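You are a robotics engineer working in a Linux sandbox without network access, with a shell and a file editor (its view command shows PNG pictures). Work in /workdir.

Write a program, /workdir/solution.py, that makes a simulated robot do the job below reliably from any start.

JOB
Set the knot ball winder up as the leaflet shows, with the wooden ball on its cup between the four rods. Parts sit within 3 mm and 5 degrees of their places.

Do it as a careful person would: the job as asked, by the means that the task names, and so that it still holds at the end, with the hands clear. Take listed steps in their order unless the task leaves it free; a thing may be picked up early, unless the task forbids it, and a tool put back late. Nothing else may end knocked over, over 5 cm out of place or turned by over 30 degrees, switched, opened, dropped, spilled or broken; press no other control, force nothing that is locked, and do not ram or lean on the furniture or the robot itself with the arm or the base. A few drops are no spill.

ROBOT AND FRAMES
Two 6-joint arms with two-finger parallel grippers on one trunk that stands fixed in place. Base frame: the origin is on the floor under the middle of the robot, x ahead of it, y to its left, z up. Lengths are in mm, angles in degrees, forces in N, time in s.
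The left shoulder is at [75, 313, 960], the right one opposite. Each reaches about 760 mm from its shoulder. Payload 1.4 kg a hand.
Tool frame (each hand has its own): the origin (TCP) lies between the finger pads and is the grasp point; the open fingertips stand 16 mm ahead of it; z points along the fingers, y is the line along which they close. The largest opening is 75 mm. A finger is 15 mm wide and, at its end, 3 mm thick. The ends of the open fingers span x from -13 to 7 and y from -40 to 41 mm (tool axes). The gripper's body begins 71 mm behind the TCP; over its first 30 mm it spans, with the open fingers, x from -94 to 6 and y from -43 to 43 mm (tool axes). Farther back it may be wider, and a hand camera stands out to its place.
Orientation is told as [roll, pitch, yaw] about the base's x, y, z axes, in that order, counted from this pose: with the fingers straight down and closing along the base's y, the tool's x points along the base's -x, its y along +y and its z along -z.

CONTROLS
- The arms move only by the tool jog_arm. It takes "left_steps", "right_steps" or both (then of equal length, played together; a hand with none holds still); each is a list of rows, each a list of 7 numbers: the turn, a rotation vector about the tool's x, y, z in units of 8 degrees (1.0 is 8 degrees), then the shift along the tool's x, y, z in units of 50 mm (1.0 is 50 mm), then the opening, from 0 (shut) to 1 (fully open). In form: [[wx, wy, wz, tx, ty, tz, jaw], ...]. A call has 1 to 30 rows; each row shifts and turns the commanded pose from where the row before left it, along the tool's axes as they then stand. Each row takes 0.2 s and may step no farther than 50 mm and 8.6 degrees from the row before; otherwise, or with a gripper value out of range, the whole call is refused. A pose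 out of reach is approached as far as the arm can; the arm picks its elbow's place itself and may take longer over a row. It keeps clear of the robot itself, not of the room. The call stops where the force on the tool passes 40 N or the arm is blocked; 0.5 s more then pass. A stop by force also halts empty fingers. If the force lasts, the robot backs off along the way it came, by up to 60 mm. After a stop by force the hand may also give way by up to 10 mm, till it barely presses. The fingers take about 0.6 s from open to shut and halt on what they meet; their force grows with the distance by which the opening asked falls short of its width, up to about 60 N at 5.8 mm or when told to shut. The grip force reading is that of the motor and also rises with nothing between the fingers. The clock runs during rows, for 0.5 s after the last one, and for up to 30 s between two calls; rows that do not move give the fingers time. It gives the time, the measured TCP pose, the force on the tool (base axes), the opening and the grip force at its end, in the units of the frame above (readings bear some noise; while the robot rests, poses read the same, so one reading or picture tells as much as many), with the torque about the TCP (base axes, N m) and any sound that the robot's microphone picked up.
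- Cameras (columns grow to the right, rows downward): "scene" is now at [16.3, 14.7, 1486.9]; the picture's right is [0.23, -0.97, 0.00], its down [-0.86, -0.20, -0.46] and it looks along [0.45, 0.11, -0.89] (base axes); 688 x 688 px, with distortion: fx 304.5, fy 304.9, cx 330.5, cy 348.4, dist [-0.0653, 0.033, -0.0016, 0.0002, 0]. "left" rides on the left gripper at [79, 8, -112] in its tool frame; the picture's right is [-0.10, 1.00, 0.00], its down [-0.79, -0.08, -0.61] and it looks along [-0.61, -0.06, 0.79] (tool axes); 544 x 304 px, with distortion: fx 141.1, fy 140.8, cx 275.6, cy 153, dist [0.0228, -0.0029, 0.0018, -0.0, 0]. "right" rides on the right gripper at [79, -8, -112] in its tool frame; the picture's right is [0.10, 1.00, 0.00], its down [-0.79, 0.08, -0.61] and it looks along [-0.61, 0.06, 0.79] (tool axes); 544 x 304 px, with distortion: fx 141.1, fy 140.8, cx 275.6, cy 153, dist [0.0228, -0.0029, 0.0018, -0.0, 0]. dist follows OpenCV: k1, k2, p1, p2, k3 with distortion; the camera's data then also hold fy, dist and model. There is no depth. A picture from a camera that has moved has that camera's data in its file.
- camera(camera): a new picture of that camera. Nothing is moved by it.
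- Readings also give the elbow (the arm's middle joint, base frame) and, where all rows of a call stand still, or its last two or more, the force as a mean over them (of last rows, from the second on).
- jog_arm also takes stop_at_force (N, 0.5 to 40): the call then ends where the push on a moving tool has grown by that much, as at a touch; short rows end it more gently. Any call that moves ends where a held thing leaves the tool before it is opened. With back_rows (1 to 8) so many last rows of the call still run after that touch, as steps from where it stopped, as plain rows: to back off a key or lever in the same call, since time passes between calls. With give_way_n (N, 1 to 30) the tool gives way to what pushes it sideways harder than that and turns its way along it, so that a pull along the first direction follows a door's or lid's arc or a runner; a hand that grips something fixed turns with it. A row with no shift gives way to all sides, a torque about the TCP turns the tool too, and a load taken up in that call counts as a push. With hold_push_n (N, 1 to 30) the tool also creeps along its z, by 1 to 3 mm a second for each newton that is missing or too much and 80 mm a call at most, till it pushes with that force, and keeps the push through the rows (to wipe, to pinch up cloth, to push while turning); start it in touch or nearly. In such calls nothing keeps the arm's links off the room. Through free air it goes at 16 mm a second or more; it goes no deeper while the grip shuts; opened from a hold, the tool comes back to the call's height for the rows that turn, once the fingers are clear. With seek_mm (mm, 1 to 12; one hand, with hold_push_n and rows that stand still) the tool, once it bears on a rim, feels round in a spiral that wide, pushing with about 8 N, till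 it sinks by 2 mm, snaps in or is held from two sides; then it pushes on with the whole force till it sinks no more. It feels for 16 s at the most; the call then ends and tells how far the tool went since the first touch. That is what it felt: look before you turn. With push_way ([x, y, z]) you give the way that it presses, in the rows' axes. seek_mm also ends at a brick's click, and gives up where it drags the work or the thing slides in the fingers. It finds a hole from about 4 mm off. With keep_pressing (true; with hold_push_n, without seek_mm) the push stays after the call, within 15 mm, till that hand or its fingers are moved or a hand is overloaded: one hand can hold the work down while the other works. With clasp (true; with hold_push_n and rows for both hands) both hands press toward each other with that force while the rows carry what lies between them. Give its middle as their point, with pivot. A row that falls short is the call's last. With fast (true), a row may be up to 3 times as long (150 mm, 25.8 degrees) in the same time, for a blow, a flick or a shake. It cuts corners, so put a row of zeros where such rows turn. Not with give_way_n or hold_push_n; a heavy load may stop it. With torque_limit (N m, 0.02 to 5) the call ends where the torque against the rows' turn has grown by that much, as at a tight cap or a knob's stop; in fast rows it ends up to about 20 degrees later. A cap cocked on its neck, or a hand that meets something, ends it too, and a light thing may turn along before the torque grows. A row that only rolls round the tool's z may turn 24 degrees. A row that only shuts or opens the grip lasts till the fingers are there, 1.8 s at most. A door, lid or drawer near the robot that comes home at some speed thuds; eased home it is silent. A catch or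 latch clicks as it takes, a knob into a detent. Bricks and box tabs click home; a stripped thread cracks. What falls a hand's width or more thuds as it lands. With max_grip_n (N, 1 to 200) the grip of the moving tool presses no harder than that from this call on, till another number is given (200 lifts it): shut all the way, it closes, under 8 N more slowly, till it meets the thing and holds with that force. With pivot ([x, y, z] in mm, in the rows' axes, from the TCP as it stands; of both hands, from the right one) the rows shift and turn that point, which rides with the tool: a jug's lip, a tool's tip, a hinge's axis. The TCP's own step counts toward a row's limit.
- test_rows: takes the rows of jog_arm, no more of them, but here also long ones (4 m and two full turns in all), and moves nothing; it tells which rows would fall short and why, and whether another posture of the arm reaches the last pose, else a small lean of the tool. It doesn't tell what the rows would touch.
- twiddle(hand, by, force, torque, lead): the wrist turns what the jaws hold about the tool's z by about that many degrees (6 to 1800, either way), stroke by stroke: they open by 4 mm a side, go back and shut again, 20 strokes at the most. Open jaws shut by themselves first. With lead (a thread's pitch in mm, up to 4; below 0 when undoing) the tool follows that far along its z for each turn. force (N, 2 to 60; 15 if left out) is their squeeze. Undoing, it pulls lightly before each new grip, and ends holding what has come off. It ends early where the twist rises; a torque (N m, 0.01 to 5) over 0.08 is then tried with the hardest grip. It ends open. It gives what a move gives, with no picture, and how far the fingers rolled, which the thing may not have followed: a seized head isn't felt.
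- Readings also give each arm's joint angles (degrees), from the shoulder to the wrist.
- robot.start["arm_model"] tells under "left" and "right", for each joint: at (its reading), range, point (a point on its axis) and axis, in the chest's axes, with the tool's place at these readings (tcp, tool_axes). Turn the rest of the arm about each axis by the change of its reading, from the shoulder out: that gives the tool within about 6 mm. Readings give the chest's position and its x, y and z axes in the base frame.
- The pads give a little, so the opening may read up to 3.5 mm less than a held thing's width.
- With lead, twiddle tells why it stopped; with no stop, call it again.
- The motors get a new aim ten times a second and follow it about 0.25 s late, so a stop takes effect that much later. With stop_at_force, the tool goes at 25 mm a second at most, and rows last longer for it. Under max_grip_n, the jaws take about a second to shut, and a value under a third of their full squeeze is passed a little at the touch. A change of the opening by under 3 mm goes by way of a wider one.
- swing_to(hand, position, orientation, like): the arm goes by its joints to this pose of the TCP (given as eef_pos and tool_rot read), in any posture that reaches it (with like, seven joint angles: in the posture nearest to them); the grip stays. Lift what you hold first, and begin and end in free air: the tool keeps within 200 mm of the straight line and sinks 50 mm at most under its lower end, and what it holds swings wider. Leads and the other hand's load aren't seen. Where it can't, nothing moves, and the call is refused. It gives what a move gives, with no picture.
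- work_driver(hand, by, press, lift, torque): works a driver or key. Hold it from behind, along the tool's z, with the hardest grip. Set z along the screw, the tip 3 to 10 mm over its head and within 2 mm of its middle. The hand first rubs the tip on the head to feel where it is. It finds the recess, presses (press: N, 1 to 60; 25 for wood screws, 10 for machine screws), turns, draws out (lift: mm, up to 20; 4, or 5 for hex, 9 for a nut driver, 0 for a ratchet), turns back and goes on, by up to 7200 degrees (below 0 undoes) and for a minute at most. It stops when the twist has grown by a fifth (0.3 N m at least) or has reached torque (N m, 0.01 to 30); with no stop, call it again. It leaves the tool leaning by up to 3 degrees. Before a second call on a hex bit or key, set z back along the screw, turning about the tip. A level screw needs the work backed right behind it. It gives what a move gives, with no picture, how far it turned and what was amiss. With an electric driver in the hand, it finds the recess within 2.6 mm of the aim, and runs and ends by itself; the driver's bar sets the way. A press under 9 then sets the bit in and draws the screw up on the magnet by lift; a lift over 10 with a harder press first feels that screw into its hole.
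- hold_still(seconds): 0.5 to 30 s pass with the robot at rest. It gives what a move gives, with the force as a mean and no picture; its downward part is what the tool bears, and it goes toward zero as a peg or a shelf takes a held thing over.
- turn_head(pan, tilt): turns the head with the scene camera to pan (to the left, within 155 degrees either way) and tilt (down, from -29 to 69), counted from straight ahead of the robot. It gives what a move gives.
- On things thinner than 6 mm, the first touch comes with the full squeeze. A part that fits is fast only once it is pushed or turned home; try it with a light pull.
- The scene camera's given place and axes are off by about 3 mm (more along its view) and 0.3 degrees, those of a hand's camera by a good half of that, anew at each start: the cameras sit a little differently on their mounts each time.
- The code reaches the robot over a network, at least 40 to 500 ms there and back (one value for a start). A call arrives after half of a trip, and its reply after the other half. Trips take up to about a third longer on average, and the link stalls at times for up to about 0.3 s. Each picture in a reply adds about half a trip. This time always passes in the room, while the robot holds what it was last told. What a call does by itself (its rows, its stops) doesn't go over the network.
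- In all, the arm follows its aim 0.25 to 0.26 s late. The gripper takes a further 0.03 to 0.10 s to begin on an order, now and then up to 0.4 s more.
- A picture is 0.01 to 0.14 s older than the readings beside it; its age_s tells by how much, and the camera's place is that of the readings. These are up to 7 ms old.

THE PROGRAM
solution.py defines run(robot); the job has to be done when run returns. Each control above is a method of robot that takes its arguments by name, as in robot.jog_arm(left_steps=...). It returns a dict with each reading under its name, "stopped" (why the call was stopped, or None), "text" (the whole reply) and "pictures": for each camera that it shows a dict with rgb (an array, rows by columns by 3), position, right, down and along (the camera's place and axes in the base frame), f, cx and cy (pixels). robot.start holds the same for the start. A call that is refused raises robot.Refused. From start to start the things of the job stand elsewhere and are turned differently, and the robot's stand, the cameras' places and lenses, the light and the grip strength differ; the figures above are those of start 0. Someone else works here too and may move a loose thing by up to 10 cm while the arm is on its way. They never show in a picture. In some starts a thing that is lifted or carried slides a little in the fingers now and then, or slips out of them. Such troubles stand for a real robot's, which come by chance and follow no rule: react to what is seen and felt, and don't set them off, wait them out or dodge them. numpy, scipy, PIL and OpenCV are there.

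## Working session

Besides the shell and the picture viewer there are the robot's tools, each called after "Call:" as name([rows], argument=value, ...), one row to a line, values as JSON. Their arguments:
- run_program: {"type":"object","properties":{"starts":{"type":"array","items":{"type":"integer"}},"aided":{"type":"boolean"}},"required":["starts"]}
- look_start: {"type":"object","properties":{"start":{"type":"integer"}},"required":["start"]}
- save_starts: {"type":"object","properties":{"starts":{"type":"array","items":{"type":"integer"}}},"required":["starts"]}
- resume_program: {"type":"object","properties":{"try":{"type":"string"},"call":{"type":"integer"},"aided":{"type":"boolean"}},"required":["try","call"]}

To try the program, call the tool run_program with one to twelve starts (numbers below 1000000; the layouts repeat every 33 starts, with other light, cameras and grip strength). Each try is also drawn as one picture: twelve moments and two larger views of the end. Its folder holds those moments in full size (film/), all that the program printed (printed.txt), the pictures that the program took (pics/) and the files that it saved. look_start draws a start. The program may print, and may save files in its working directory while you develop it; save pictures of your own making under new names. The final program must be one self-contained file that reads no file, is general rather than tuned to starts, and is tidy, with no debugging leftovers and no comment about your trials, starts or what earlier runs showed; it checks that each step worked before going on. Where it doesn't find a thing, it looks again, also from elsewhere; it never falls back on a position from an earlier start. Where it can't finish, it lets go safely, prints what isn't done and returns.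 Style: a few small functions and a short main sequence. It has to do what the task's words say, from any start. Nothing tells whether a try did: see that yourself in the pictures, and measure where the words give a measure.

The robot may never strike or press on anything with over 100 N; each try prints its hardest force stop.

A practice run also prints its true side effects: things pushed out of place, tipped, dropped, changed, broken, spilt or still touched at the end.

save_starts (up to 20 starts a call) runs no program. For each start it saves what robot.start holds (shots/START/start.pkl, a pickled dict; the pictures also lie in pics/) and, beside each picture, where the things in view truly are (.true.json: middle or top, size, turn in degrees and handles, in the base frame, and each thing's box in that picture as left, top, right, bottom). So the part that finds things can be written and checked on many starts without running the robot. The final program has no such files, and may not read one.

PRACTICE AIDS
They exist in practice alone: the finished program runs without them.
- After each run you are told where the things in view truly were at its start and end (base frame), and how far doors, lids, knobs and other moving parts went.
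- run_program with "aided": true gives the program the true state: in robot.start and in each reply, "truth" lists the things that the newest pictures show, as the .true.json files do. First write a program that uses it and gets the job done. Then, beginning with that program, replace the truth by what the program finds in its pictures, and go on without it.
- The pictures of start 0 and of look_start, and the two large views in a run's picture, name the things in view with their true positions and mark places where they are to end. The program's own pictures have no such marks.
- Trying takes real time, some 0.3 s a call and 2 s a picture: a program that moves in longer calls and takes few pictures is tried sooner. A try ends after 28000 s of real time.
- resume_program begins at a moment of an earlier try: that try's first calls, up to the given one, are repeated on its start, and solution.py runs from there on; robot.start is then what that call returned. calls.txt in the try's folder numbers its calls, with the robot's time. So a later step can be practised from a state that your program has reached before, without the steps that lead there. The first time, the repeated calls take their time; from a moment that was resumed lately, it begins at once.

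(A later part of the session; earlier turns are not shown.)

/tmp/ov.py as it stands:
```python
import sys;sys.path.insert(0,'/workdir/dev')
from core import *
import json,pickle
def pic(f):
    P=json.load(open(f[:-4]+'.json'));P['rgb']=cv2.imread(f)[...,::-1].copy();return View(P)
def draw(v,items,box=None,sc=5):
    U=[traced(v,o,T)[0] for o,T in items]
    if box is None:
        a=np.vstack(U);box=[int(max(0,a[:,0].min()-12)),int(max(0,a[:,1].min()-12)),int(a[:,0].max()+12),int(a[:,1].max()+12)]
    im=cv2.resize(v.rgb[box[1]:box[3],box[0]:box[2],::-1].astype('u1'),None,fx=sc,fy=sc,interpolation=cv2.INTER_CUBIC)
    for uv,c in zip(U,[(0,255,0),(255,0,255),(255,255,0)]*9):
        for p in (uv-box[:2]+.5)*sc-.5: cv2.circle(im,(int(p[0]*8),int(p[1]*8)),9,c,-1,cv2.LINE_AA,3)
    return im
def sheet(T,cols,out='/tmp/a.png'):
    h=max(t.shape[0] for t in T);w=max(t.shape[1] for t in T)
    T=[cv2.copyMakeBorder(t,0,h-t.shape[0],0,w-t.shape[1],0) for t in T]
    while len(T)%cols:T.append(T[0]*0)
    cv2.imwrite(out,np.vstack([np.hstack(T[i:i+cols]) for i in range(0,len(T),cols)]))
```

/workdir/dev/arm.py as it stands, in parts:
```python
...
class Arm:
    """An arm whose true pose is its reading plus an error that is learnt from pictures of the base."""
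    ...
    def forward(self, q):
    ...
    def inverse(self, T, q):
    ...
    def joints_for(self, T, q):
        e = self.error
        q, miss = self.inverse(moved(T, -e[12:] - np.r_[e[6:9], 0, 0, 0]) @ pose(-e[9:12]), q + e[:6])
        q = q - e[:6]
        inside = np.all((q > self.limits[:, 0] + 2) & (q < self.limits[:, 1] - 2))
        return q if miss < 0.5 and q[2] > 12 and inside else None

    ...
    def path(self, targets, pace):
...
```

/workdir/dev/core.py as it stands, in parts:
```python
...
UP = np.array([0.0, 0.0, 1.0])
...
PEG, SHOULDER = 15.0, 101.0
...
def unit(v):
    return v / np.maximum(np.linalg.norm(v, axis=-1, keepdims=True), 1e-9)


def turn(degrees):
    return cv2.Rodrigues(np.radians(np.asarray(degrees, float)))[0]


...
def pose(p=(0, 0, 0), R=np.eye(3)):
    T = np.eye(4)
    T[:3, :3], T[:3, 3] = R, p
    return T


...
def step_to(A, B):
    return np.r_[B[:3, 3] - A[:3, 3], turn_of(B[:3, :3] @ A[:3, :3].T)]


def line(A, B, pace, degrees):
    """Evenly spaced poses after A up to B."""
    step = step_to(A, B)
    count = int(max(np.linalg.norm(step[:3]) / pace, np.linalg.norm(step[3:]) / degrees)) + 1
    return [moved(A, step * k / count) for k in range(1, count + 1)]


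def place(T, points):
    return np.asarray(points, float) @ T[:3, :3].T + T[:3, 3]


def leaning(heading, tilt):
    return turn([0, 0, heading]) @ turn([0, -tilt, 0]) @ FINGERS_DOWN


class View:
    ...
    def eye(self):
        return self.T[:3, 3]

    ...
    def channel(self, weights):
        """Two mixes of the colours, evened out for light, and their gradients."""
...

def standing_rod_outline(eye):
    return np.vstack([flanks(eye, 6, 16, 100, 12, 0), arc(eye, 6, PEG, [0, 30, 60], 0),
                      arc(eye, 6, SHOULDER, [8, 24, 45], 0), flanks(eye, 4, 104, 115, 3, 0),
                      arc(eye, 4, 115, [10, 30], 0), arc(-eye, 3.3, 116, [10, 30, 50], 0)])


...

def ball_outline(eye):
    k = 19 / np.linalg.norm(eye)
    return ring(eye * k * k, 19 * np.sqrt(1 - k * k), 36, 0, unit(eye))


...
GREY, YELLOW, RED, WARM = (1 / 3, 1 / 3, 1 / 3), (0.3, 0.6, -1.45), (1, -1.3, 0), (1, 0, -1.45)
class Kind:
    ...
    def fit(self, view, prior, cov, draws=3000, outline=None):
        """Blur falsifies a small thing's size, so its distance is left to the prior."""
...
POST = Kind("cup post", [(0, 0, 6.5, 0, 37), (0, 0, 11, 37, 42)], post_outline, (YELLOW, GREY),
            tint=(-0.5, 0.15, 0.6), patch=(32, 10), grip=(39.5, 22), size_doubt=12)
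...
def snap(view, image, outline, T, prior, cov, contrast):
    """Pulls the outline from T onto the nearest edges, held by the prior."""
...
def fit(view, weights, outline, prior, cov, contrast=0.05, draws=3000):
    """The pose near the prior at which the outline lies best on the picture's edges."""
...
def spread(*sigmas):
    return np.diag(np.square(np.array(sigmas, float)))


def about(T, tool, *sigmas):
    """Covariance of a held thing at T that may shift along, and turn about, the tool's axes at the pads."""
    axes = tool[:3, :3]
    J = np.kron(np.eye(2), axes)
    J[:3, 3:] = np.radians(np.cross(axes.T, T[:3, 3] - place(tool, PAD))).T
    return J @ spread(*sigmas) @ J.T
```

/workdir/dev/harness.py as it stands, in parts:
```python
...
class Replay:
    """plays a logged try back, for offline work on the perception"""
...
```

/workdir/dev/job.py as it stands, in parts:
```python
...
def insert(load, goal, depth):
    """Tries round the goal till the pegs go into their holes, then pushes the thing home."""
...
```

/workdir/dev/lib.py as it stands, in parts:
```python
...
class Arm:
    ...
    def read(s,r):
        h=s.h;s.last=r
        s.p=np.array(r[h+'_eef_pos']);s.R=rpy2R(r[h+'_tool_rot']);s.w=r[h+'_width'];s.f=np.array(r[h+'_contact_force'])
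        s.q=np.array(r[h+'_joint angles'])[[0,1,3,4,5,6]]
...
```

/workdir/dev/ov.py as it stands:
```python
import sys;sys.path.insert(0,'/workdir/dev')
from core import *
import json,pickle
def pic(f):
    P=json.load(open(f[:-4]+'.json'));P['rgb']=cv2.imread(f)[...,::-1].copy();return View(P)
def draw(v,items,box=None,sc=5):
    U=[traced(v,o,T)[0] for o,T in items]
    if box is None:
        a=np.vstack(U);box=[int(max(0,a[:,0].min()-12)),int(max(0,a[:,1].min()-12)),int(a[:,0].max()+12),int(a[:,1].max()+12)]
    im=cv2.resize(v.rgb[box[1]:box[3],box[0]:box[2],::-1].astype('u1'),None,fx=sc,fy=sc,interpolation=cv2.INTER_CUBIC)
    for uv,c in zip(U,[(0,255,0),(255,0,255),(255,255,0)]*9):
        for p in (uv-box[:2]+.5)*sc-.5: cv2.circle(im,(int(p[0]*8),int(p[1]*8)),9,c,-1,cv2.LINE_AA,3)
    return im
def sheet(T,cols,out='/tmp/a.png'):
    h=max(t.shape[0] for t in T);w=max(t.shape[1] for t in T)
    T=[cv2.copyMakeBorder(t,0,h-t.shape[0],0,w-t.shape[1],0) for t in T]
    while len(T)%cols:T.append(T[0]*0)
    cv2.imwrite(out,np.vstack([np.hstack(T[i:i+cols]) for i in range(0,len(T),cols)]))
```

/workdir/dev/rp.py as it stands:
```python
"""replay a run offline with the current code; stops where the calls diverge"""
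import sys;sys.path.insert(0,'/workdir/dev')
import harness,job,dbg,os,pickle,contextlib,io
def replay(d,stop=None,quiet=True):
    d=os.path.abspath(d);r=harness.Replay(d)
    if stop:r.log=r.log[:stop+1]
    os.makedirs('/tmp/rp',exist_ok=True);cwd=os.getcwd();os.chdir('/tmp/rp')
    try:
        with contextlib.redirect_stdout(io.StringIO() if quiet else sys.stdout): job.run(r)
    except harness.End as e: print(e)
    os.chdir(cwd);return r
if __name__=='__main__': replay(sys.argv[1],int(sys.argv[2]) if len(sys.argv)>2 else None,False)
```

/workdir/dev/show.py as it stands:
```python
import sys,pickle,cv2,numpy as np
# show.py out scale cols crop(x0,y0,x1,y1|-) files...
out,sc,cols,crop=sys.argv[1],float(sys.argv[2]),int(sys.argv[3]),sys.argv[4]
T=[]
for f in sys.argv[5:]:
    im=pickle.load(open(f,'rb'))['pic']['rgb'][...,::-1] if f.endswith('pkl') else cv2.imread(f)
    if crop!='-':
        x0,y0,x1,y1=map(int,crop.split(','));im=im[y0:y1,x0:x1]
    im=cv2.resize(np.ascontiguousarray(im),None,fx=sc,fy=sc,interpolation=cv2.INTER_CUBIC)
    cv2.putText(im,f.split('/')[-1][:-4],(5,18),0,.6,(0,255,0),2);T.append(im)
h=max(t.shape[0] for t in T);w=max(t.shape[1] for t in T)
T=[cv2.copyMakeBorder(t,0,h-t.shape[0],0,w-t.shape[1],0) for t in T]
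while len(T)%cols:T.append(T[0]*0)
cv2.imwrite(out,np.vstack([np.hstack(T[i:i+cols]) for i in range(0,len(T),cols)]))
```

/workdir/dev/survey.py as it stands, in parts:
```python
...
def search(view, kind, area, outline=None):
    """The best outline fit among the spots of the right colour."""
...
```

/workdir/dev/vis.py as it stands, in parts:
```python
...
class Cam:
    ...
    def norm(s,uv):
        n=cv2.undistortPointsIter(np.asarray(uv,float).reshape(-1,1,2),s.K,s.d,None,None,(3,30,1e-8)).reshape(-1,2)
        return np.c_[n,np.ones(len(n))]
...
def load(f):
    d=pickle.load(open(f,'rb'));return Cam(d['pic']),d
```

```bash
cd /workdir; grep -E "STEP|SLID|TROUBLE|jog_arm|REFUS|peck|home" runs/018_start14/out.txt | sed -E 's/ +/ /g' | cut -c1-130 | head -70;  grep -m1 "out of reach" runs/018_start15/out.txt; dev/lg 018_start15 4 125 | sed -n '/#107/,$p' | head -24; for s in 2 4 5 6 9 12; do echo $s; grep -E "SLID|TROUBLE|jog_arm|REFUS" runs/018_start$s/out.txt| sed -E 's/ +/ /g' | cut -c1-100; done
```

```text
STEP cup post
 SLID [ 0.6 -0.5 0.2 0.2 5.6 -0.2]
 #39 peck 0.0 0.0 [ 0.8 1.7 -5.1 0.1 -0.2 0. ] [-1.1 -0.8 0.4]
 home [ 0.8 2.8 1.6 0.2 -0.4 0.1]
STEP ball
STEP rod
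 #93 peck 0.0 0.0 [ 4.5 -3.8 0.8 -0.7 -0.7 0.1] [ 0.9 -1.3 2. ]
 #107 peck 0.7 0.0 [-1.4 -1.7 -4.3 -0.1 0.1 -0.1] [-0.7 0.1 -0.5]
 home [-0.1 -1.9 1. -0.6 -0.2 -0. ]
STEP rod
 #140 peck 0.0 0.0 [ 2. 2.3 -0. 0.2 -0.3 0.1] [-1.8 0. 2.9]
 #146 peck 0.7 0.0 [ 2.6 3.1 -0.6 0.2 -0.2 0.1] [ 0. -0.5 3. ]
 SLID [-2.4 -0.4 2.4 0.1 0.4 -0. ]
 #160 peck -1.2 0.0 [ 1.2 2.6 -1.5 0.2 -0.4 0.1] [1. 1.7 4.3]
 #170 peck 2.0 0.0 [ 2.1 2. -1.5 0.2 -0. 0.1] [2.1 1.6 3.8]
 #176 peck 0.0 1.2 [ 2. 2.9 -0.7 0.1 -0.1 -0. ] [1. 0.4 3.3]
 #186 peck 0.0 -1.2 [-0.3 0.1 -1.3 0.1 -0. 0.1] [-2. -1.5 2.5]
 #190 jog_arm: heard: thud, thud
 #198 peck -2.5 0.0 [-1.6 0.5 -1.1 0.1 -0.2 -0. ] [-1.4 -1.6 0.2]
 #210 peck 3.5 0.0 [ 1.9 1.1 -6. -0.2 -0.1 -0. ] [-2.8 -0.7 -0.6]
 home [ 2.6 1.9 -1.3 -0.1 0.1 0. ]
STEP rod
 #242 peck 0.0 0.0 [-0.2 -0.1 -4.7 -0.3 0.3 0.2] [1.3 0.4 0.4]
 home [-0. 1. -0.7 -0.3 0.5 0.3]
STEP rod
 #270 peck 0.0 0.0 [ 0.1 -0.7 -0.7 0.1 0. 0.2] [ 0.6 -0.8 3.8]
 #278 peck 0.7 0.0 [ 2.4 -2.5 0.6 -0.3 -0.3 0.2] [ 1.9 -1.9 1.9]
 #288 peck -1.2 0.0 [ 0.2 -0.3 -2.3 -0.3 -0.2 0.1] [ 0.3 -0.3 1.6]
 home [-0.2 -1.5 -0. -0.4 -0.1 0.1]
STEP keeper
 #314 peck 0.0 0.0 [ 0.8 0.3 -4.4 -0.1 0.2 -0.2] [-0.8 -0.3 0.3]
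 home [ 6.9 2.5 -1.3 0.2 -0.6 -0.3]
  #68 jog_arm: right hand out of reach, approached as far as the arm can: row 3 (row 3: the arm would meet the robot's body; short by 4.0 mm and 0.0 degrees)
 #107 held rod w10.4 0.53/36 [0.3 0.2 0 0 0 0 ] slid 10.6 [3.9 -4 1.6 -3.4 -2.8 -0.1] err [0.2 0.1 1.2] tilt 0
 #109 held rod w10.4 0.55/43 [0.2 0.4 0.1 0.2 0 0 ] slid 3.8 [3.8 -4.2 2.2 -3.7 -2.9 -0.1] err [-0.4 0 1.4] tilt 1
 SLID [-6.1 0.2 0.2 0.2 -4.7 0.1]
 #111 peck 0.0 0.0 [0.5 -0.8 1.6 0 0.1 0 ] [0.9 0.5 6.1]
 #112 held rod w10.4 0.55/37 [-0.1 0.2 0.3 0.1 0 0 ] slid 7.6 [1.7 -2.1 1.2 -1.5 -1.3 0 ] err [1.1 -0.7 2.9] tilt 5
 #114 held rod w10.4 0.63/44 [0 0 0.1 0.1 0 0 ] slid -2.2 err [0.4 -0.8 3.1] tilt 6
 #117 held rod w10.4 0.63/43 [0.2 0.1 0.2 0 -0.1 0 ] slid -0.7 err [0.5 -0.3 3.1] tilt 5
 #120 peck 0.7 0.0 [1.4 -1.7 2.2 0 -0.3 0 ] [1.9 -2.6 9 ]
 #121 held rod w10.4 0.57/39 [-0.2 0 0.1 0 0.1 0 ] slid 3.9 [0.8 -1.1 0.6 -0.8 -0.5 0 ] err [1.2 -0.5 2.9] tilt 5
 #123 held rod w10.4 0.68/38 [-0.2 -0.3 0.1 0 0 0 ] slid 0.5 err [0.7 -0.9 3.6] tilt 6
 #126 held rod w10.4 0.62/28 [0 0 0 0 0 0] slid 6.1 [4.1 -5.9 1.4 -3.8 -2.7 0.2] err [1.2 -0.4 3.4] tilt 6
 #128 held rod w10.4 0.62/40 [0 0.1 0 -0.1 0 0 ] slid -1.9 err [0.6 -1.2 3.6] tilt 6
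 #133 peck -1.2 0.0 [0.1 0.2 2.3 0 0 0.1] [-1.5 1 6.2]
 #134 held rod w10.4 0.53/35 [-0.2 -0.1 0.1 0.1 0 0 ] slid 4.3 [2.2 -3.2 1 -1.8 -1.5 0.1] err [0.9 -0.4 3 ] tilt 5
 #136 held rod w10.4 0.61/38 [-0.1 0.3 0.1 0 0.1 0 ] slid 1.8 [2.5 -2.8 1.4 -2.1 -1.7 -0.9] err [0.6 -0.1 3.6] tilt 6
 #139 held rod w10.4 0.63/38 [-0.2 -0.2 0.1 0 0 0 ] slid 0.6 err [1.1 -0.9 3.6] tilt 5
 #140 peck 2.0 0.0 [1.9 -2.2 2.7 0 -0.1 -0.1] [-0.3 -0.9 6.5]
 #141 held rod w10.4 0.65/37 [-0.1 -0.2 0 0 0 0 ] slid -0.8 err [0.7 -0.6 3.1] tilt 5
 #144 held rod w10.4 0.57/29 [0.1 0.1 0.1 0.1 0 0 ] slid 6.2 [1.4 -1.3 1.7 -1.2 -1 0 ] err [2.4 -2.7 0.8] tilt 5
 #146 held rod w10.4 0.59/39 [0.2 0 0.1 0.1 0 0 ] slid 0.8 err [2.5 -2.7 0.6] tilt 5
 #152 peck 0.0 1.2 [0.8 -1.2 0.2 0 0 -0.1] [1.6 -0.1 4.6]
 #153 held rod w10.4 0.60/37 [0.1 0.2 0.1 0 0 0 ] slid 1.8 [1.8 -1.7 1.5 -1.6 -1.4 0 ] err [2.7 -2.7 1.1] tilt 4
 #156 held rod w10.4 0.69/27 [0.1 -0.1 0.2 0.1 0 0 ] slid 1.0 err [2.9 -3.1 0.7] tilt 4
 #162 peck 0.0 -1.2 [-1.3 -0.4 -0.2 0.2 0.2 0.1] [0.1 1.1 5.5]
2
 SLID [ 1.3 0.5 0.2 -0.3 5.3 0.3]
4
 SLID [ 1.8 0.1 -0.1 -0.9 5.5 1.2]
 SLID [-0.9 -0.2 0.2 -1.1 0.2 1.6]
5
 SLID [ 1.4 -1.1 -1.9 -0.6 5. 0.9]
6
 SLID [ 1.3 0.5 -0.9 -0.1 5.6 0.2]
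 SLID [-0.8 0.8 2.4 0.1 1.5 -0.3]
9
 SLID [ 1.7 -0.4 -1.7 -0.6 4.7 0.7]
 SLID [-1.6 -0.4 -0.8 0.2 1.8 -0.3]
12
 SLID [ 0.3 1. 1.7 0.2 5.9 -0.4]
```

```bash
cd /workdir; grep -h -E "heard|leaves|left the" runs/01[678]*/out.txt | cut -c1-100; python3 - <<'E'
import glob,re,numpy as np
for f in sorted(glob.glob('runs/01[78]_*/out.txt')):
    out=[];cur=None
    for l in open(f):
        if 'gripped' in l: cur=[];out.append(cur)
        if 'SLID' in l or 'peck' in l or 'seat' in l: cur=None
        m=re.search(r'held (\w+).*err \[(.*)\] tilt (\d+)',l)
        if m and cur is not None: cur.append((m[1],np.array(m[2].split(),float),int(m[3])))
    print(f[5:-8],' | '.join(f"{c[0][0][:3]} {max(np.linalg.norm(x[1]-c[0][1]) for x in c):.1f} z{max(abs(x[1][2]) for x in c):.1f} t{max(x[2] for x in c)}" for c in out if c))
E
python3 dev/show.py /tmp/a.png 10 2 295,0,375,75 runs/017_start3/p025_left.png; cp /tmp/a.png /tmp/b.png; cd runs/018_start14; ls p1[789]*; python3 ../../dev/show.py /tmp/a.png 3 4 200,60,340,200 $(ls p1[789]* | head -8)
```

```text
  #190 jog_arm: heard: thud, thud
017_start1 cup 2.9 z3.0 t4 | bal 1.9 z0.6 t1 | rod 3.2 z2.1 t1 | rod 4.0 z3.7 t1 | rod 4.1 z3.8 t1 | rod 3.1 z1.6 t1 | kee 2.3 z1.8 t1
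017_start11 cup 1.5 z0.8 t3 | bal 3.0 z1.2 t1 | rod 3.0 z2.9 t1 | rod 2.6 z1.2 t1 | rod 1.9 z1.8 t1 | rod 1.3 z0.7 t1 | kee 5.0 z2.9 t1
017_start3 bal 2.3 z1.6 t1 | rod 1.9 z2.5 t2 | rod 1.1 z0.8 t2 | rod 2.0 z2.3 t0 | rod 1.5 z1.0 t1 | kee 1.2 z2.3 t1
018_start0 cup 2.8 z0.6 t2
018_start10 cup 1.0 z0.6 t5
018_start12 cup 0.6 z0.5 t3 | bal 2.4 z1.2 t3 | rod 2.2 z2.1 t1 | rod 1.1 z1.5 t1 | rod 1.6 z1.2 t1 | rod 1.6 z1.4 t1 | kee 3.3 z2.2 t1
018_start13 cup 1.8 z0.8 t2
018_start14 cup 1.5 z0.5 t2 | bal 1.6 z0.9 t1 | rod 2.5 z1.6 t2 | rod 3.3 z4.1 t1 | rod 5.3 z5.0 t1 | rod 1.3 z1.3 t1 | kee 8.5 z3.5 t1
018_start15 cup 1.6 z0.4 t4 | rod 1.9 z2.3 t1
018_start2 cup 2.1 z0.7 t2 | bal 1.4 z1.0 t38 | rod 2.1 z1.1 t1 | rod 1.4 z1.2 t1 | rod 2.9 z1.0 t2 | rod 2.0 z0.8 t1 | kee 2.3 z1.5 t2
018_start4 cup 0.5 z0.5 t4 | bal 0.5 z0.5 t0 | rod 1.5 z0.4 t2 | rod 1.1 z0.6 t1 | rod 0.9 z0.6 t1 | rod 1.9 z1.4 t2 | kee 2.3 z1.2 t1
018_start5 cup 0.7 z0.3 t3 | bal 1.8 z0.8 t2 | rod 1.3 z1.0 t1 | rod 4.6 z4.3 t1 | rod 3.9 z3.5 t1 | rod 1.4 z0.5 t1 | kee 1.2 z1.7 t1
018_start6 cup 1.0 z0.5 t2 | bal 2.2 z1.4 t1 | rod 2.3 z2.0 t0 | rod 3.3 z3.8 t1 | rod 4.1 z3.6 t1 | rod 2.9 z0.7 t1 | kee 3.9 z1.0 t1
018_start8 rod 1.8 z1.3 t0 | rod 1.0 z0.7 t0 | rod 2.1 z0.5 t0 | rod 1.3 z0.5 t1 | kee 3.4 z0.5 t2
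018_start9 cup 2.9 z1.9 t4 | bal 1.2 z0.2 t1 | rod 1.2 z1.1 t1 | rod 1.6 z1.6 t1 | rod 1.3 z0.6 t1 | rod 0.7 z0.5 t0 | kee 2.8 z1.5 t1
p171_right.png
p174_right.png
p177_right.png
p180_right.png
p187_right.png
p189_right.png
p192_right.png
p199_right.png
```

View /tmp/b.png

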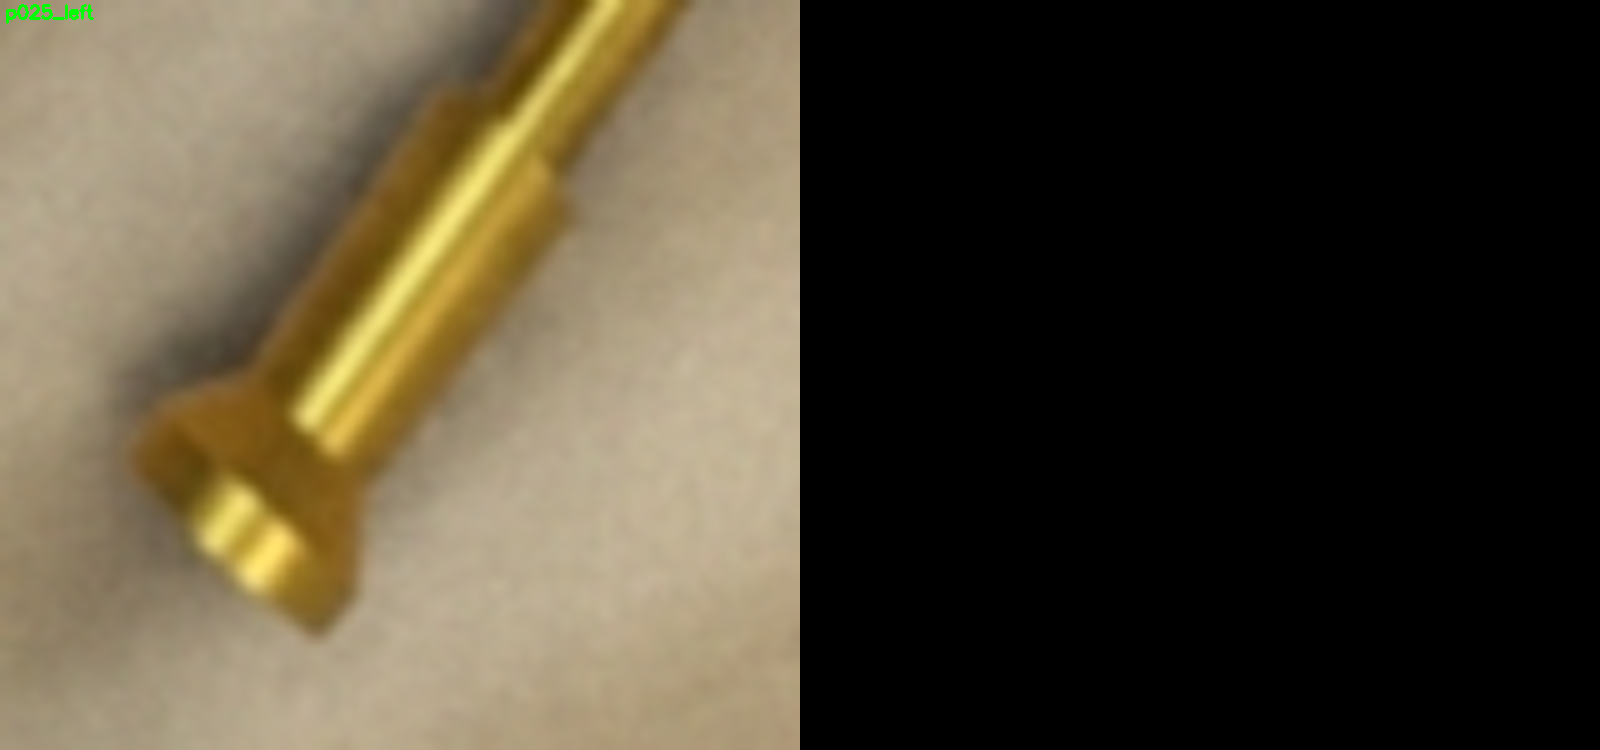

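View /tmp/a.png

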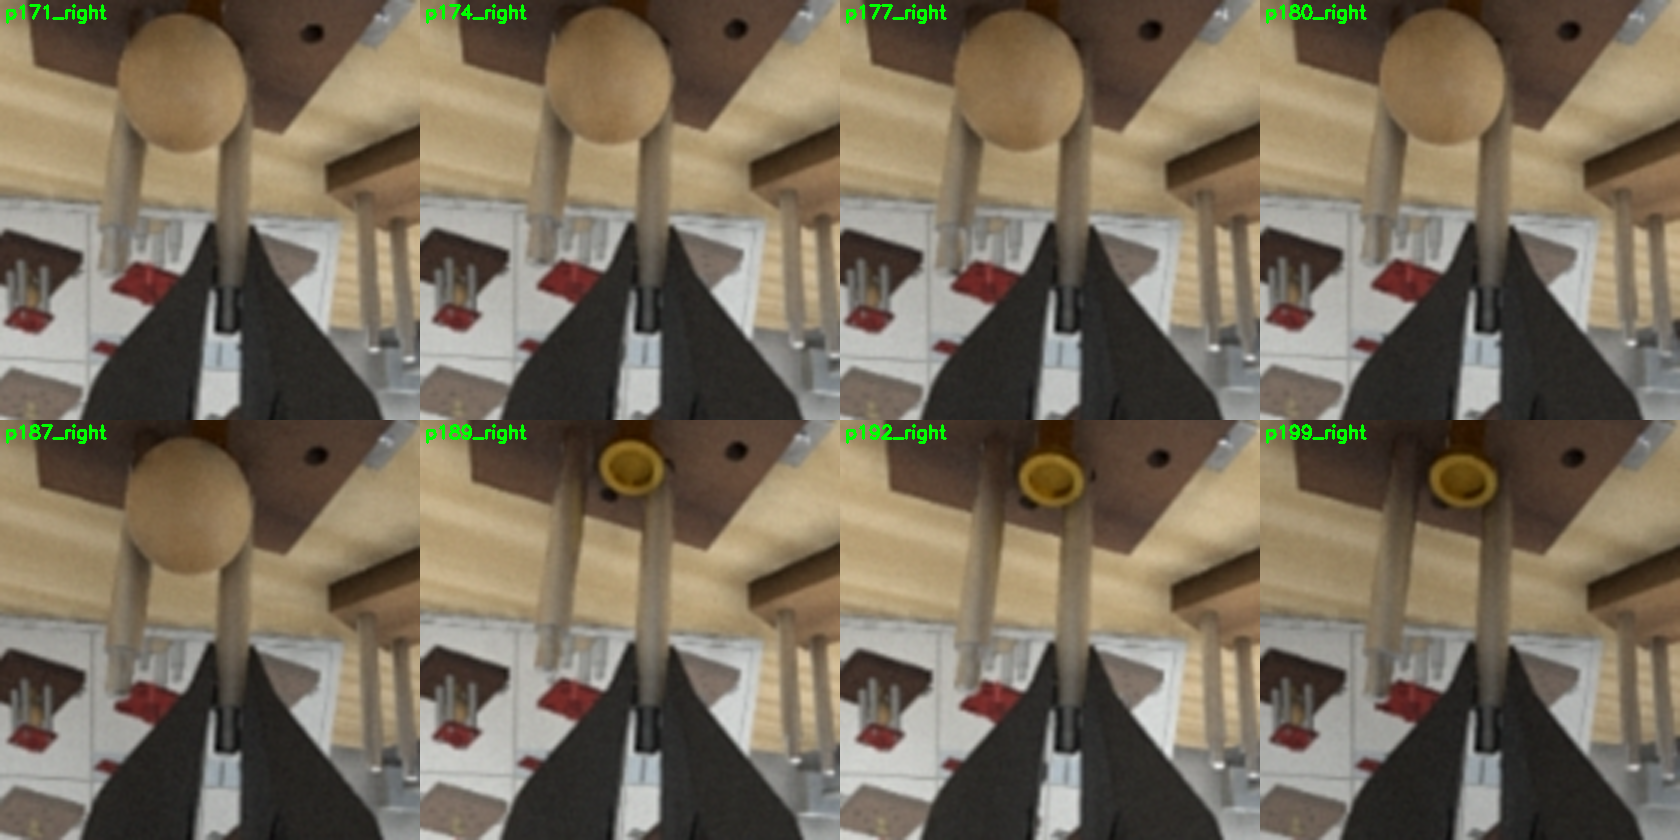

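```bash
cd /workdir
cp -r dev dev_v1; cat > /tmp/f.py <<'E'
import sys;sys.path.insert(0,'/workdir/dev')
from job import *
import harness
r=harness.Replay('runs/018_start0');a=Arm(r,'left');print(a.limits.T, a.zero)
def ok(T):
    for seed in (a.zero,):
        q=seed;T0=a.forward(q)[0]
        for P in line(T0,T,60,15):
            q=a.inverse(P,q)[0]
        if a.joints_for(T,q) is not None: return True
    return False
for tilt,z in ((-15,760),(-20,760),(-25,760),(45,760),(60,800),(65,800),(-34,800),(75,850)):
    print('tilt',tilt)
    for R in (250,330,410,490,570):
        print(R,''.join('#' if ok(pose([75+R,313,z],leaning(h,tilt))) else '.' for h in range(-165,166,15)))
E
python3 /tmp/f.py | paste - - - - - - | sed 's/\t/  /g'
```

```text
[[-148.  -88.    2.  -88.    2. -118.]   [ 173.  118.  175.   88.  178.  118.]] [-41.5   4.6 104.4  71.4  91.  -41.3]  tilt -15  250 ...##################..  330 ...#################...  410 ...#################...
490 ...###...........###...  570 .......................  tilt -20  250 ...##################..  330 ...#################...  410 ...######.....######...
490 ...###...........###...  570 ...#...............#...  tilt -25  250 ...##################..  330 ...#################...  410 ...#####.......#####...
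490 ...###...........###...  570 ...#...............#...  tilt 45  250 ......############.....  330 .....#############.....  410 .....#############.....
490 .....#############.....  570 .......#########.......  tilt 60  250 .......###....###......  330 ......###########......  410 ......###########......
490 ......###########......  570 .......#########.......  tilt 65  250 .......###....###......  330 ......###########......  410 ......###########......
490 ......###########......  570 .......#########.......  tilt -34  250 ..###################..  330 ...######.....######...  410 ...####.........####...
490 ...###............##...  570 ...#...............#...  tilt 75  250 .......##.....##.......  330 .......####.####.......  410 ......###########......
490 ......###########......  570 .......#########.......        
```

```bash
cd /workdir; python3 - <<'E'
s=open('dev/core.py').read()
a=s.index('def standing_rod_outline');b=s.index('def ball_outline')
s=s[:a]+'''def turned(profile, spacing, sign):
    """The outline of a turned part, from the (radius, height) corners of its profile, foot first."""
    corners = np.array([(0, profile[0][1]), *profile, (0, profile[-1][1])], float)
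    normals = unit(np.diff(corners, axis=0))[:, ::-1] * [1, -1]
    sides = np.array([np.r_[a + (b - a) * (k + 0.5) / count, n] for a, b, n in zip(corners, corners[1:], normals)
                      for count in [int(np.ceil((b - a)[1] / spacing))] for k in range(count)])
    rims = np.array([np.r_[c, m, n, angle] for c, m, n in zip(corners[1:], normals, normals[1:]) if m[0] * n[1] - m[1] * n[0] > 0.3
                     for angle in (np.arange(2 * int(c[0] + 2)) + 0.5) * np.pi / int(c[0] + 2)])
    march = np.arange(2.0, 30, 2)[:, None, None]

    def outline(eye):
        far, bearing = np.hypot(*eye[:2]), np.arctan2(eye[1], eye[0])

        def rows(r, z, angle, lift, along):
            out = np.c_[np.cos(bearing + angle), np.sin(bearing + angle), 0 * angle]
            tangent = np.cross(UP, out) if along is None else -lift[:, 1:] * out + lift[:, :1] * UP
            return np.c_[r[:, None] * out + z[:, None] * UP, tangent, lift[:, :1] * out + lift[:, 1:] * UP, sign + 0 * r]

        r, z, nr, nz = sides.T
        cosine = (r - nz / nr * (eye[2] - z)) / far
        r, z, nr, nz, cosine = np.c_[sides, cosine][np.abs(cosine) < 1].T
        flank = np.vstack([rows(r, z, side * np.arccos(cosine), np.c_[nr, nz], True) for side in (1, -1)])
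        r, z, mr, mz, nr, nz, angle = rims.T
        faces = [a * (far * np.cos(angle) - r) + b * (eye[2] - z) > 0 for a, b in ((mr, mz), (nr, nz))]
        rim = rows(r, z, angle, np.c_[mr + nr, mz + nz], None)
        found = np.vstack([flank, rim[faces[0] != faces[1]]])
        ray = found[:, :3] + unit(eye - found[:, :3]) * np.vstack([march, -march])
        inside = np.hypot(ray[..., 0], ray[..., 1]) < np.interp(ray[..., 2], corners[:, 1], corners[:, 0], 0, 0) - 0.1
        return found[~inside.any(0)]
    return outline


rod_outline = turned([(3.5, 0), (4, PEG), (6, PEG), (6, SHOULDER), (4, SHOULDER), (3.5, 116)], 5, 0)
post_outline = turned([(3.5, 0), (4, 15), (6.5, 15), (6.5, 33), (11, 38), (11, 42)], 3, -1)


def standing_rod_outline(eye):
    rows = rod_outline(eye)
    return rows[rows[:, 2] >= PEG]


'''+s[b:]
open('dev/core.py','w').write(s)
E
cat > /tmp/t1.py <<'E'
import sys;sys.path.insert(0,'/workdir/dev_v1')
import rp,dbg,job,pickle,numpy as np
from core import *
E
sed -i 's#/workdir/dev#/workdir/dev_v1#' dev_v1/rp.py dev_v1/ov.py
cat >> /tmp/t1.py <<'E'
# collect calibrated views from the old runs
out=[]
def slimv(v): return dict(rgb=v.rgb.astype('u1'),K=v.K,dist=v.dist,T=v.T,hidden=v.hidden)
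def tr(robot,kind): return [t for t in robot.truth if t['name']==dbg.N.get(kind.name,kind.name)]
def located(b,view,kind,T,f):
    if kind is POST: out.append(dict(what='loc',run=d,n=b.robot.n,view=slimv(view),T=f.T,truth=tr(b.robot,kind),off=dbg.OFF.copy()))
def watched(l,view,f,s):
    out.append(dict(what='held',kind=l.kind.name,run=d,n=l.bench.robot.n,view=slimv(view),T=l.T,tool=l.arm.T,truth=tr(l.bench.robot,l.kind),off=dbg.OFF.copy()))
dbg.located=located;dbg.watched=watched;dbg.inspect=lambda *a:None
for d,stop in [('017_start3',35),('018_start8',45),('018_start0',33),('018_start10',37),('018_start13',37),('018_start4',33),('018_start9',33)]:
    rp.replay('/workdir/runs/'+d,stop)
pickle.dump(out,open('/tmp/views.pkl','wb'));print([(o['run'][4:],o['what'],o['n']) for o in out])
E
python3 /tmp/t1.py | tail -1 | cut -c1-600
```

```text
[('start3', 'loc', 21), ('start3', 'loc', 23), ('start3', 'loc', 25), ('start3', 'loc', 30), ('start3', 'loc', 34), ('start8', 'loc', 21), ('start8', 'loc', 23), ('start8', 'loc', 25), ('start8', 'loc', 30), ('start8', 'loc', 32), ('start8', 'loc', 37), ('start8', 'loc', 39), ('start0', 'loc', 21), ('start0', 'loc', 23), ('start0', 'loc', 25), ('start0', 'loc', 27), ('start0', 'held', 30), ('start0', 'held', 32), ('start10', 'loc', 21), ('start10', 'loc', 23), ('start10', 'loc', 25), ('start10', 'loc', 27), ('start10', 'held', 32), ('start10', 'held', 34), ('start10', 'held', 36), ('start13', 
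```

```bash
cd /workdir; cat > /tmp/t2.py <<'E'
import sys;sys.path.insert(0,'/workdir/dev')
from core import *
import pickle,ov
np.set_printoptions(precision=2,suppress=True,linewidth=200)
D=pickle.load(open('/tmp/views.pkl','rb'))
def mk(d):
    v=View.__new__(View);v.__dict__.update(d);v.rgb=v.rgb.astype('f4');v.channels={};return v
ims=[];V=[]
for o in D:
    if o['what']=='loc' and o['truth'] and o['truth'][0]['tilt']>60:
        v=mk(o['view']);c=np.array(o['truth'][0]['centre'])+o['off'];best=None
        for yaw in range(0,360,20):
            R=turn([0,0,yaw])@turn([0,79,0]);T=pose(c-R@(21*UP),R)
            f=fit(v,(YELLOW,GREY),post_outline,T,spread(5,5,1,.5,.5,10),0.05,1500)
            if best is None or f.share>best.share:best=f
        print(o['run'],o['n'],round(best.share,2),best.count,place(best.T,21*UP)-c,o['truth'][0].get('turn'));V.append((v,best.T))
        ims.append(ov.draw(v,[(post_outline,best.T)],sc=7))
ov.sheet(ims[:8],4)
pickle.dump([(dict(rgb=v.rgb,K=v.K,dist=v.dist,T=v.T,hidden=v.hidden),T) for v,T in V],open('/tmp/ly.pkl','wb'))
E
python3 /tmp/t2.py
```

```text
017_start3 25 0.62 42 [-1.04 -0.04 -0.82] None
017_start3 30 0.72 54 [-0.37  1.   -0.33] None
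017_start3 34 0.75 54 [-1.34  0.83 -0.23] None
018_start8 25 0.76 52 [1.65 4.28 0.34] None
018_start8 30 0.82 54 [ 0.82  0.34 -0.5 ] None
018_start8 32 0.84 56 [ 0.78  0.51 -0.82] None
018_start8 37 0.83 56 [ 0.47  0.22 -0.38] None
018_start8 39 0.81 56 [ 0.66  0.16 -0.83] None
```

View /tmp/a.png

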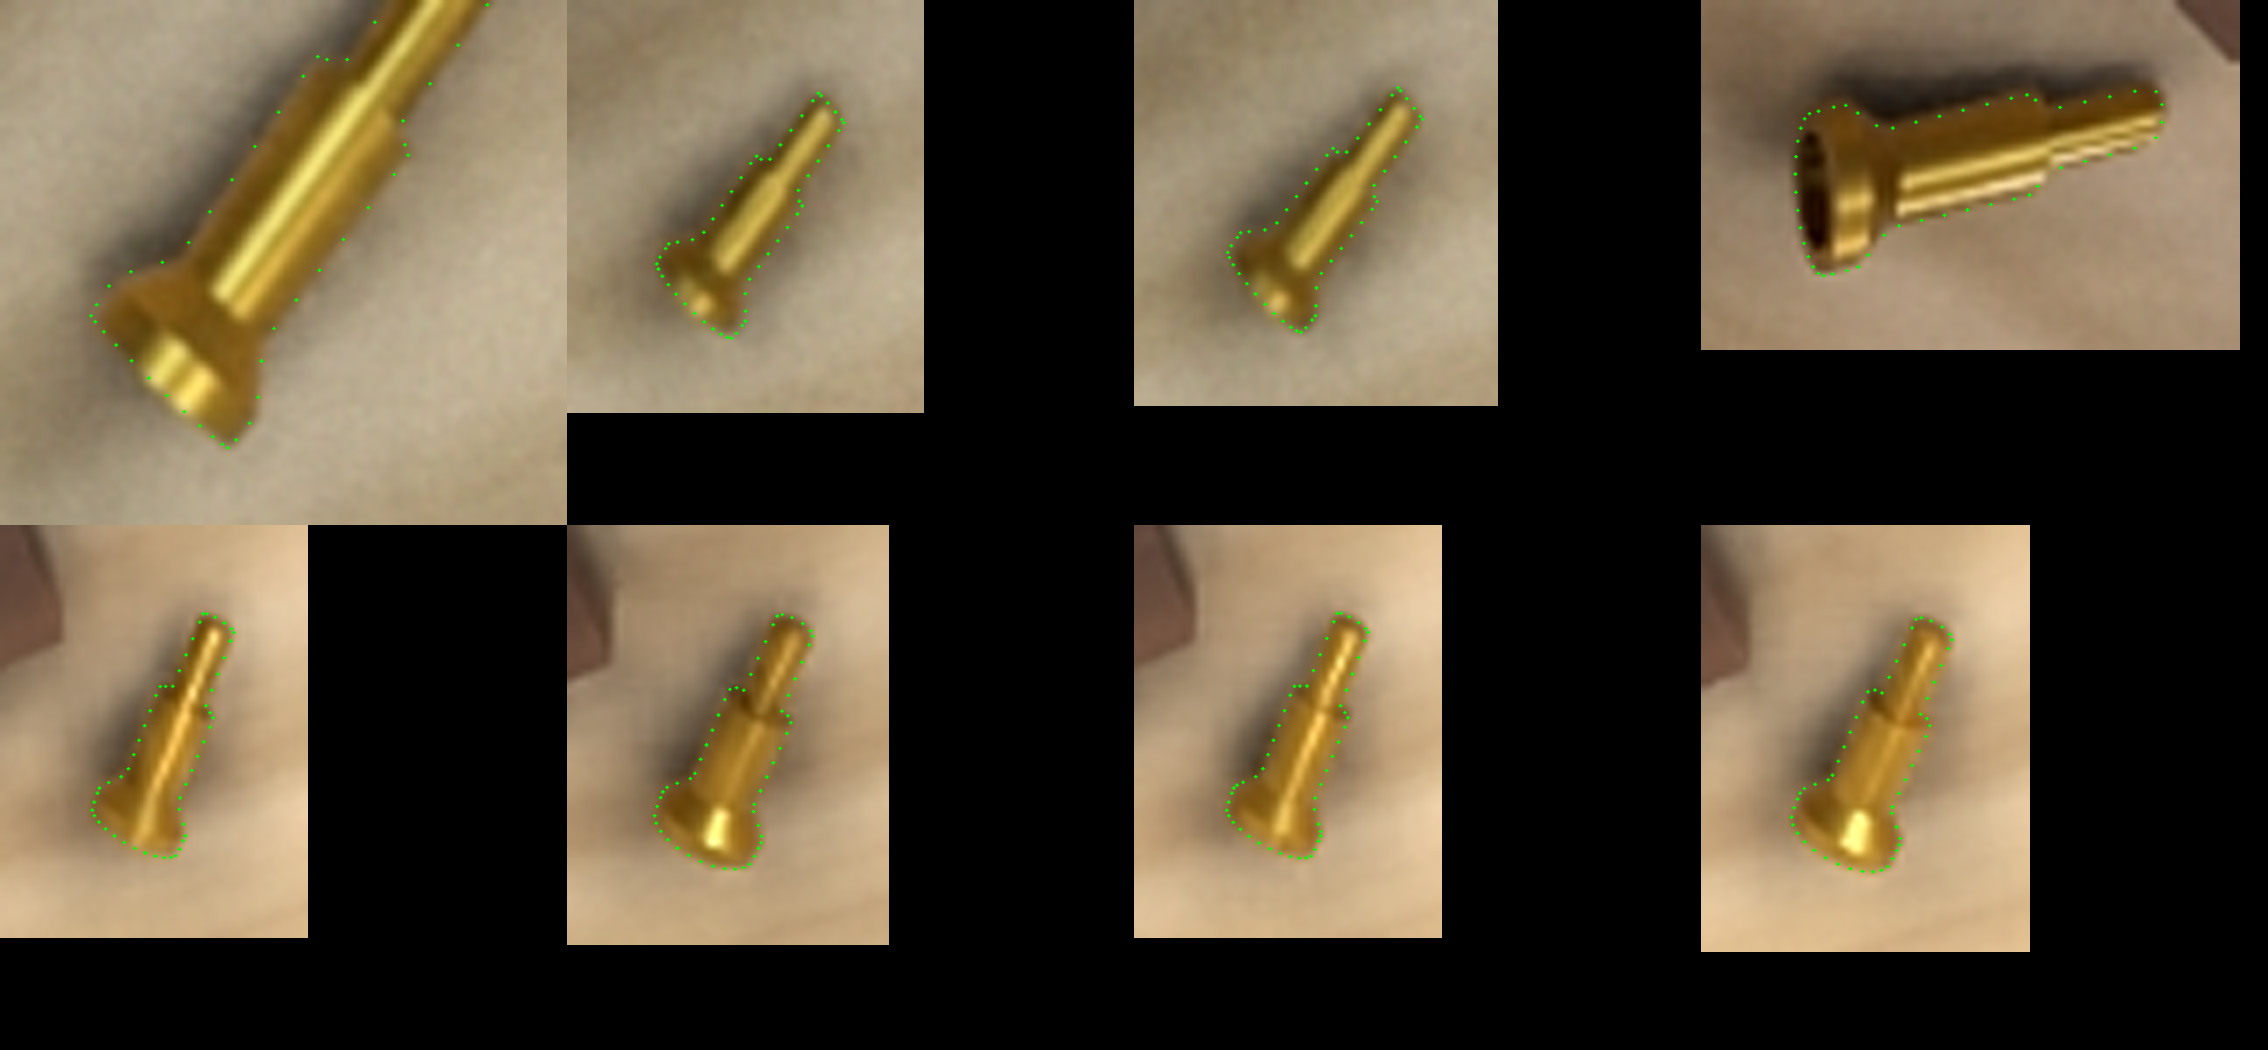

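```bash
cd /workdir; cat > /tmp/t3.py <<'E'
import sys;sys.path.insert(0,'/workdir/dev')
from core import *
import pickle
np.set_printoptions(precision=1,suppress=True,linewidth=200)
def mk(d):
    v=View.__new__(View);v.__dict__.update(d);v.rgb=v.rgb.astype('f4');v.channels={};return v
V=[(mk(d),T) for d,T in pickle.load(open('/tmp/ly.pkl','rb'))]
def prof(p): return [(p[0],0),(p[1],p[2]),(p[3],p[2]),(p[3],p[4]),(p[5],p[6]),(p[5],42)]
def sc(p):
    o=turned(prof(p),2,-1)
    return np.mean([snap(v,v.channel((YELLOW,GREY))[0],o,T,T,spread(2,2,1,.5,.5,3),0.05).share for v,T in V])
p=np.array([3.5,4,15,6.2,33,11,38]);b=sc(p)
for it in range(3):
  for i in range(7):
    for d in (-1,-.5,-.25,.25,.5,1):
        q=p.copy();q[i]+=d;s=sc(q)
        if s>b:b,p=s,q
  print(np.round(p,2).tolist(),b)
D=pickle.load(open('/tmp/views.pkl','rb'))
for name,o_ in (('new',turned([(3.6,0),(4,15),(6,15),(6,33),(10.7,38),(10.7,42)],3,-1)),):
  for o in D:
    if o['what']=='held' and o['kind']=='cup post':
        v=mk(o['view']);T=o['T'];cov=about(T,o['tool'],4,2,4,2.5,5,1.5)
        f=POST.fit(v,T,cov,3000,o_);s=step_to(T,f.T);A=o['tool'][:3,:3]
        print(o['run'],o['n'],round(f.share,2),f.count,A.T@s[:3],A.T@s[3:],o['truth'][0]['tilt'])
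E
python3 /tmp/t3.py
```

```text
[3.5, 4.0, 14.75, 5.95, 33.25, 10.25, 38.0] 0.8835641299726102
[3.5, 4.0, 14.75, 5.95, 33.25, 10.25, 38.0] 0.8835641299726102
[3.5, 4.0, 14.75, 5.95, 33.25, 10.25, 38.0] 0.8835641299726102
018_start0 30 0.85 40 [-0.5  0.1  1. ] [ 1.6 -1.9 -0.4] 1
018_start0 32 0.91 38 [-1.2 -0.   2.4] [ 0.1 -4.6 -0. ] 1
018_start10 32 0.88 42 [-0.1  0.7  0.6] [-4.5 -1.4  1.1] 4
018_start10 34 0.95 38 [-0.3  2.   1. ] [-4.1 -1.9  1. ] 5
018_start10 36 0.88 40 [0.1 0.1 0.2] [-3.3 -0.8  0.8] 4
018_start13 30 0.83 38 [-1.1  0.1  1.8] [-0.5 -3.5  0.1] 1
018_start13 32 0.84 38 [-0.8 -1.1  2. ] [ 0.2 -3.7 -0.1] 2
018_start13 34 0.88 37 [-1.   0.7  1.5] [-0.3 -3.   0.1] 0
018_start13 36 0.83 37 [-1.1  0.6  2. ] [-0.3 -3.7  0.1] 1
018_start4 30 0.78 43 [ 1.1  0.3 -0. ] [-2.8  1.5  0.5] 4
018_start4 32 0.76 42 [0.9 0.3 0.1] [-2.8  1.3  0.5] 4
018_start9 30 0.91 39 [-0.4  0.5  0.3] [-2.8 -1.1  0.6] 4
018_start9 32 0.87 39 [-0.3  1.3  1.2] [-2.1 -2.1  0.4] 4
```

```bash
cd /workdir; grep -n "def turned\|^rod_outline\|^post_outline\|def about" dev/core.py; ls dev_v1 | head -30; grep -rl test_rows dev runs/*/calls.txt | head -3; python3 - <<'E'
import pickle
L=pickle.load(open('runs/018_start15/log.pkl','rb'))
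print(L[68][2]['text'][:900]);print(list(L[68][2].keys()))
E
```

```text
185:def turned(profile, spacing, sign):
217:rod_outline = turned([(3.5, 0), (4, PEG), (6, PEG), (6, SHOULDER), (4, SHOULDER), (3.5, 116)], 5, 0)
218:post_outline = turned([(3.5, 0), (4, 15), (6.5, 15), (6.5, 33), (11, 38), (11, 42)], 3, -1)
384:def about(T, tool, *sigmas):
__pycache__
arm.py
core.py
dbg.py
edge.py
exp1.py
exp2.py
exp3.py
harness.py
job.py
kin.py
lg
lib.py
ov.py
plot.py
rp.py
show.py
survey.py
vis.py
runs/004_start7/calls.txt
t: 117.8
left_eef_pos: [259.2, 288.2, 1048.4]
left_tool_rot: [0.3, -33.8, -3.6]
left_contact_force: [-0.4, -1.0, -2.0]
left_ft_torque: [-0.01, -0.07, 0.03]
left_width: 42.2
left_grasp_force: 0.1
left_joint angles: [3.6, -34.8, 0.0, 116.3, 64.8, 90.3, 0.0]
left_elbow: [-70.1, 308.0, 1177.0]
right_eef_pos: [288.6, -237.9, 784.0]
right_tool_rot: [1.2, -19.2, 18.0]
right_contact_force: [0.7, 1.7, 8.7]
right_ft_torque: [-0.52, 1.24, -0.1]
right_width: 58.0
right_grasp_force: 0.0
right_joint angles: [14.1, 5.1, 0.0, 150.3, 5.6, 87.5, -3.7]
right_elbow: [101.9, -289.1, 1222.9]
right hand out of reach, approached as far as the arm can: row 3 (row 3: the arm would meet the robot's body; short by 4.0 mm and 0.0 degrees)
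right joints allow a turn about the tool's z of: [0.0, -120.0]
chest position: [-0.2, 0.2, 959.9]
chest axes: [[1.0, 0.0, 0.0], [0.0, 1.0, 0.0], [0.0, 0.0, 1.0]]
head pan, tilt: [-
['stopped', 'text', 't', 'left_eef_pos', 'left_tool_rot', 'left_contact_force', 'left_ft_torque', 'left_width', 'left_grasp_force', 'left_joint angles', 'left_elbow', 'right_eef_pos', 'right_tool_rot', 'right_contact_force', 'right_ft_torque', 'right_width', 'right_grasp_force', 'right_joint angles', 'right_elbow', 'right hand out of reach, approached as far as the arm can', "right joints allow a turn about the tool's z of", 'chest position', 'chest axes', 'head pan, tilt', 'truth', 'pictures']
```

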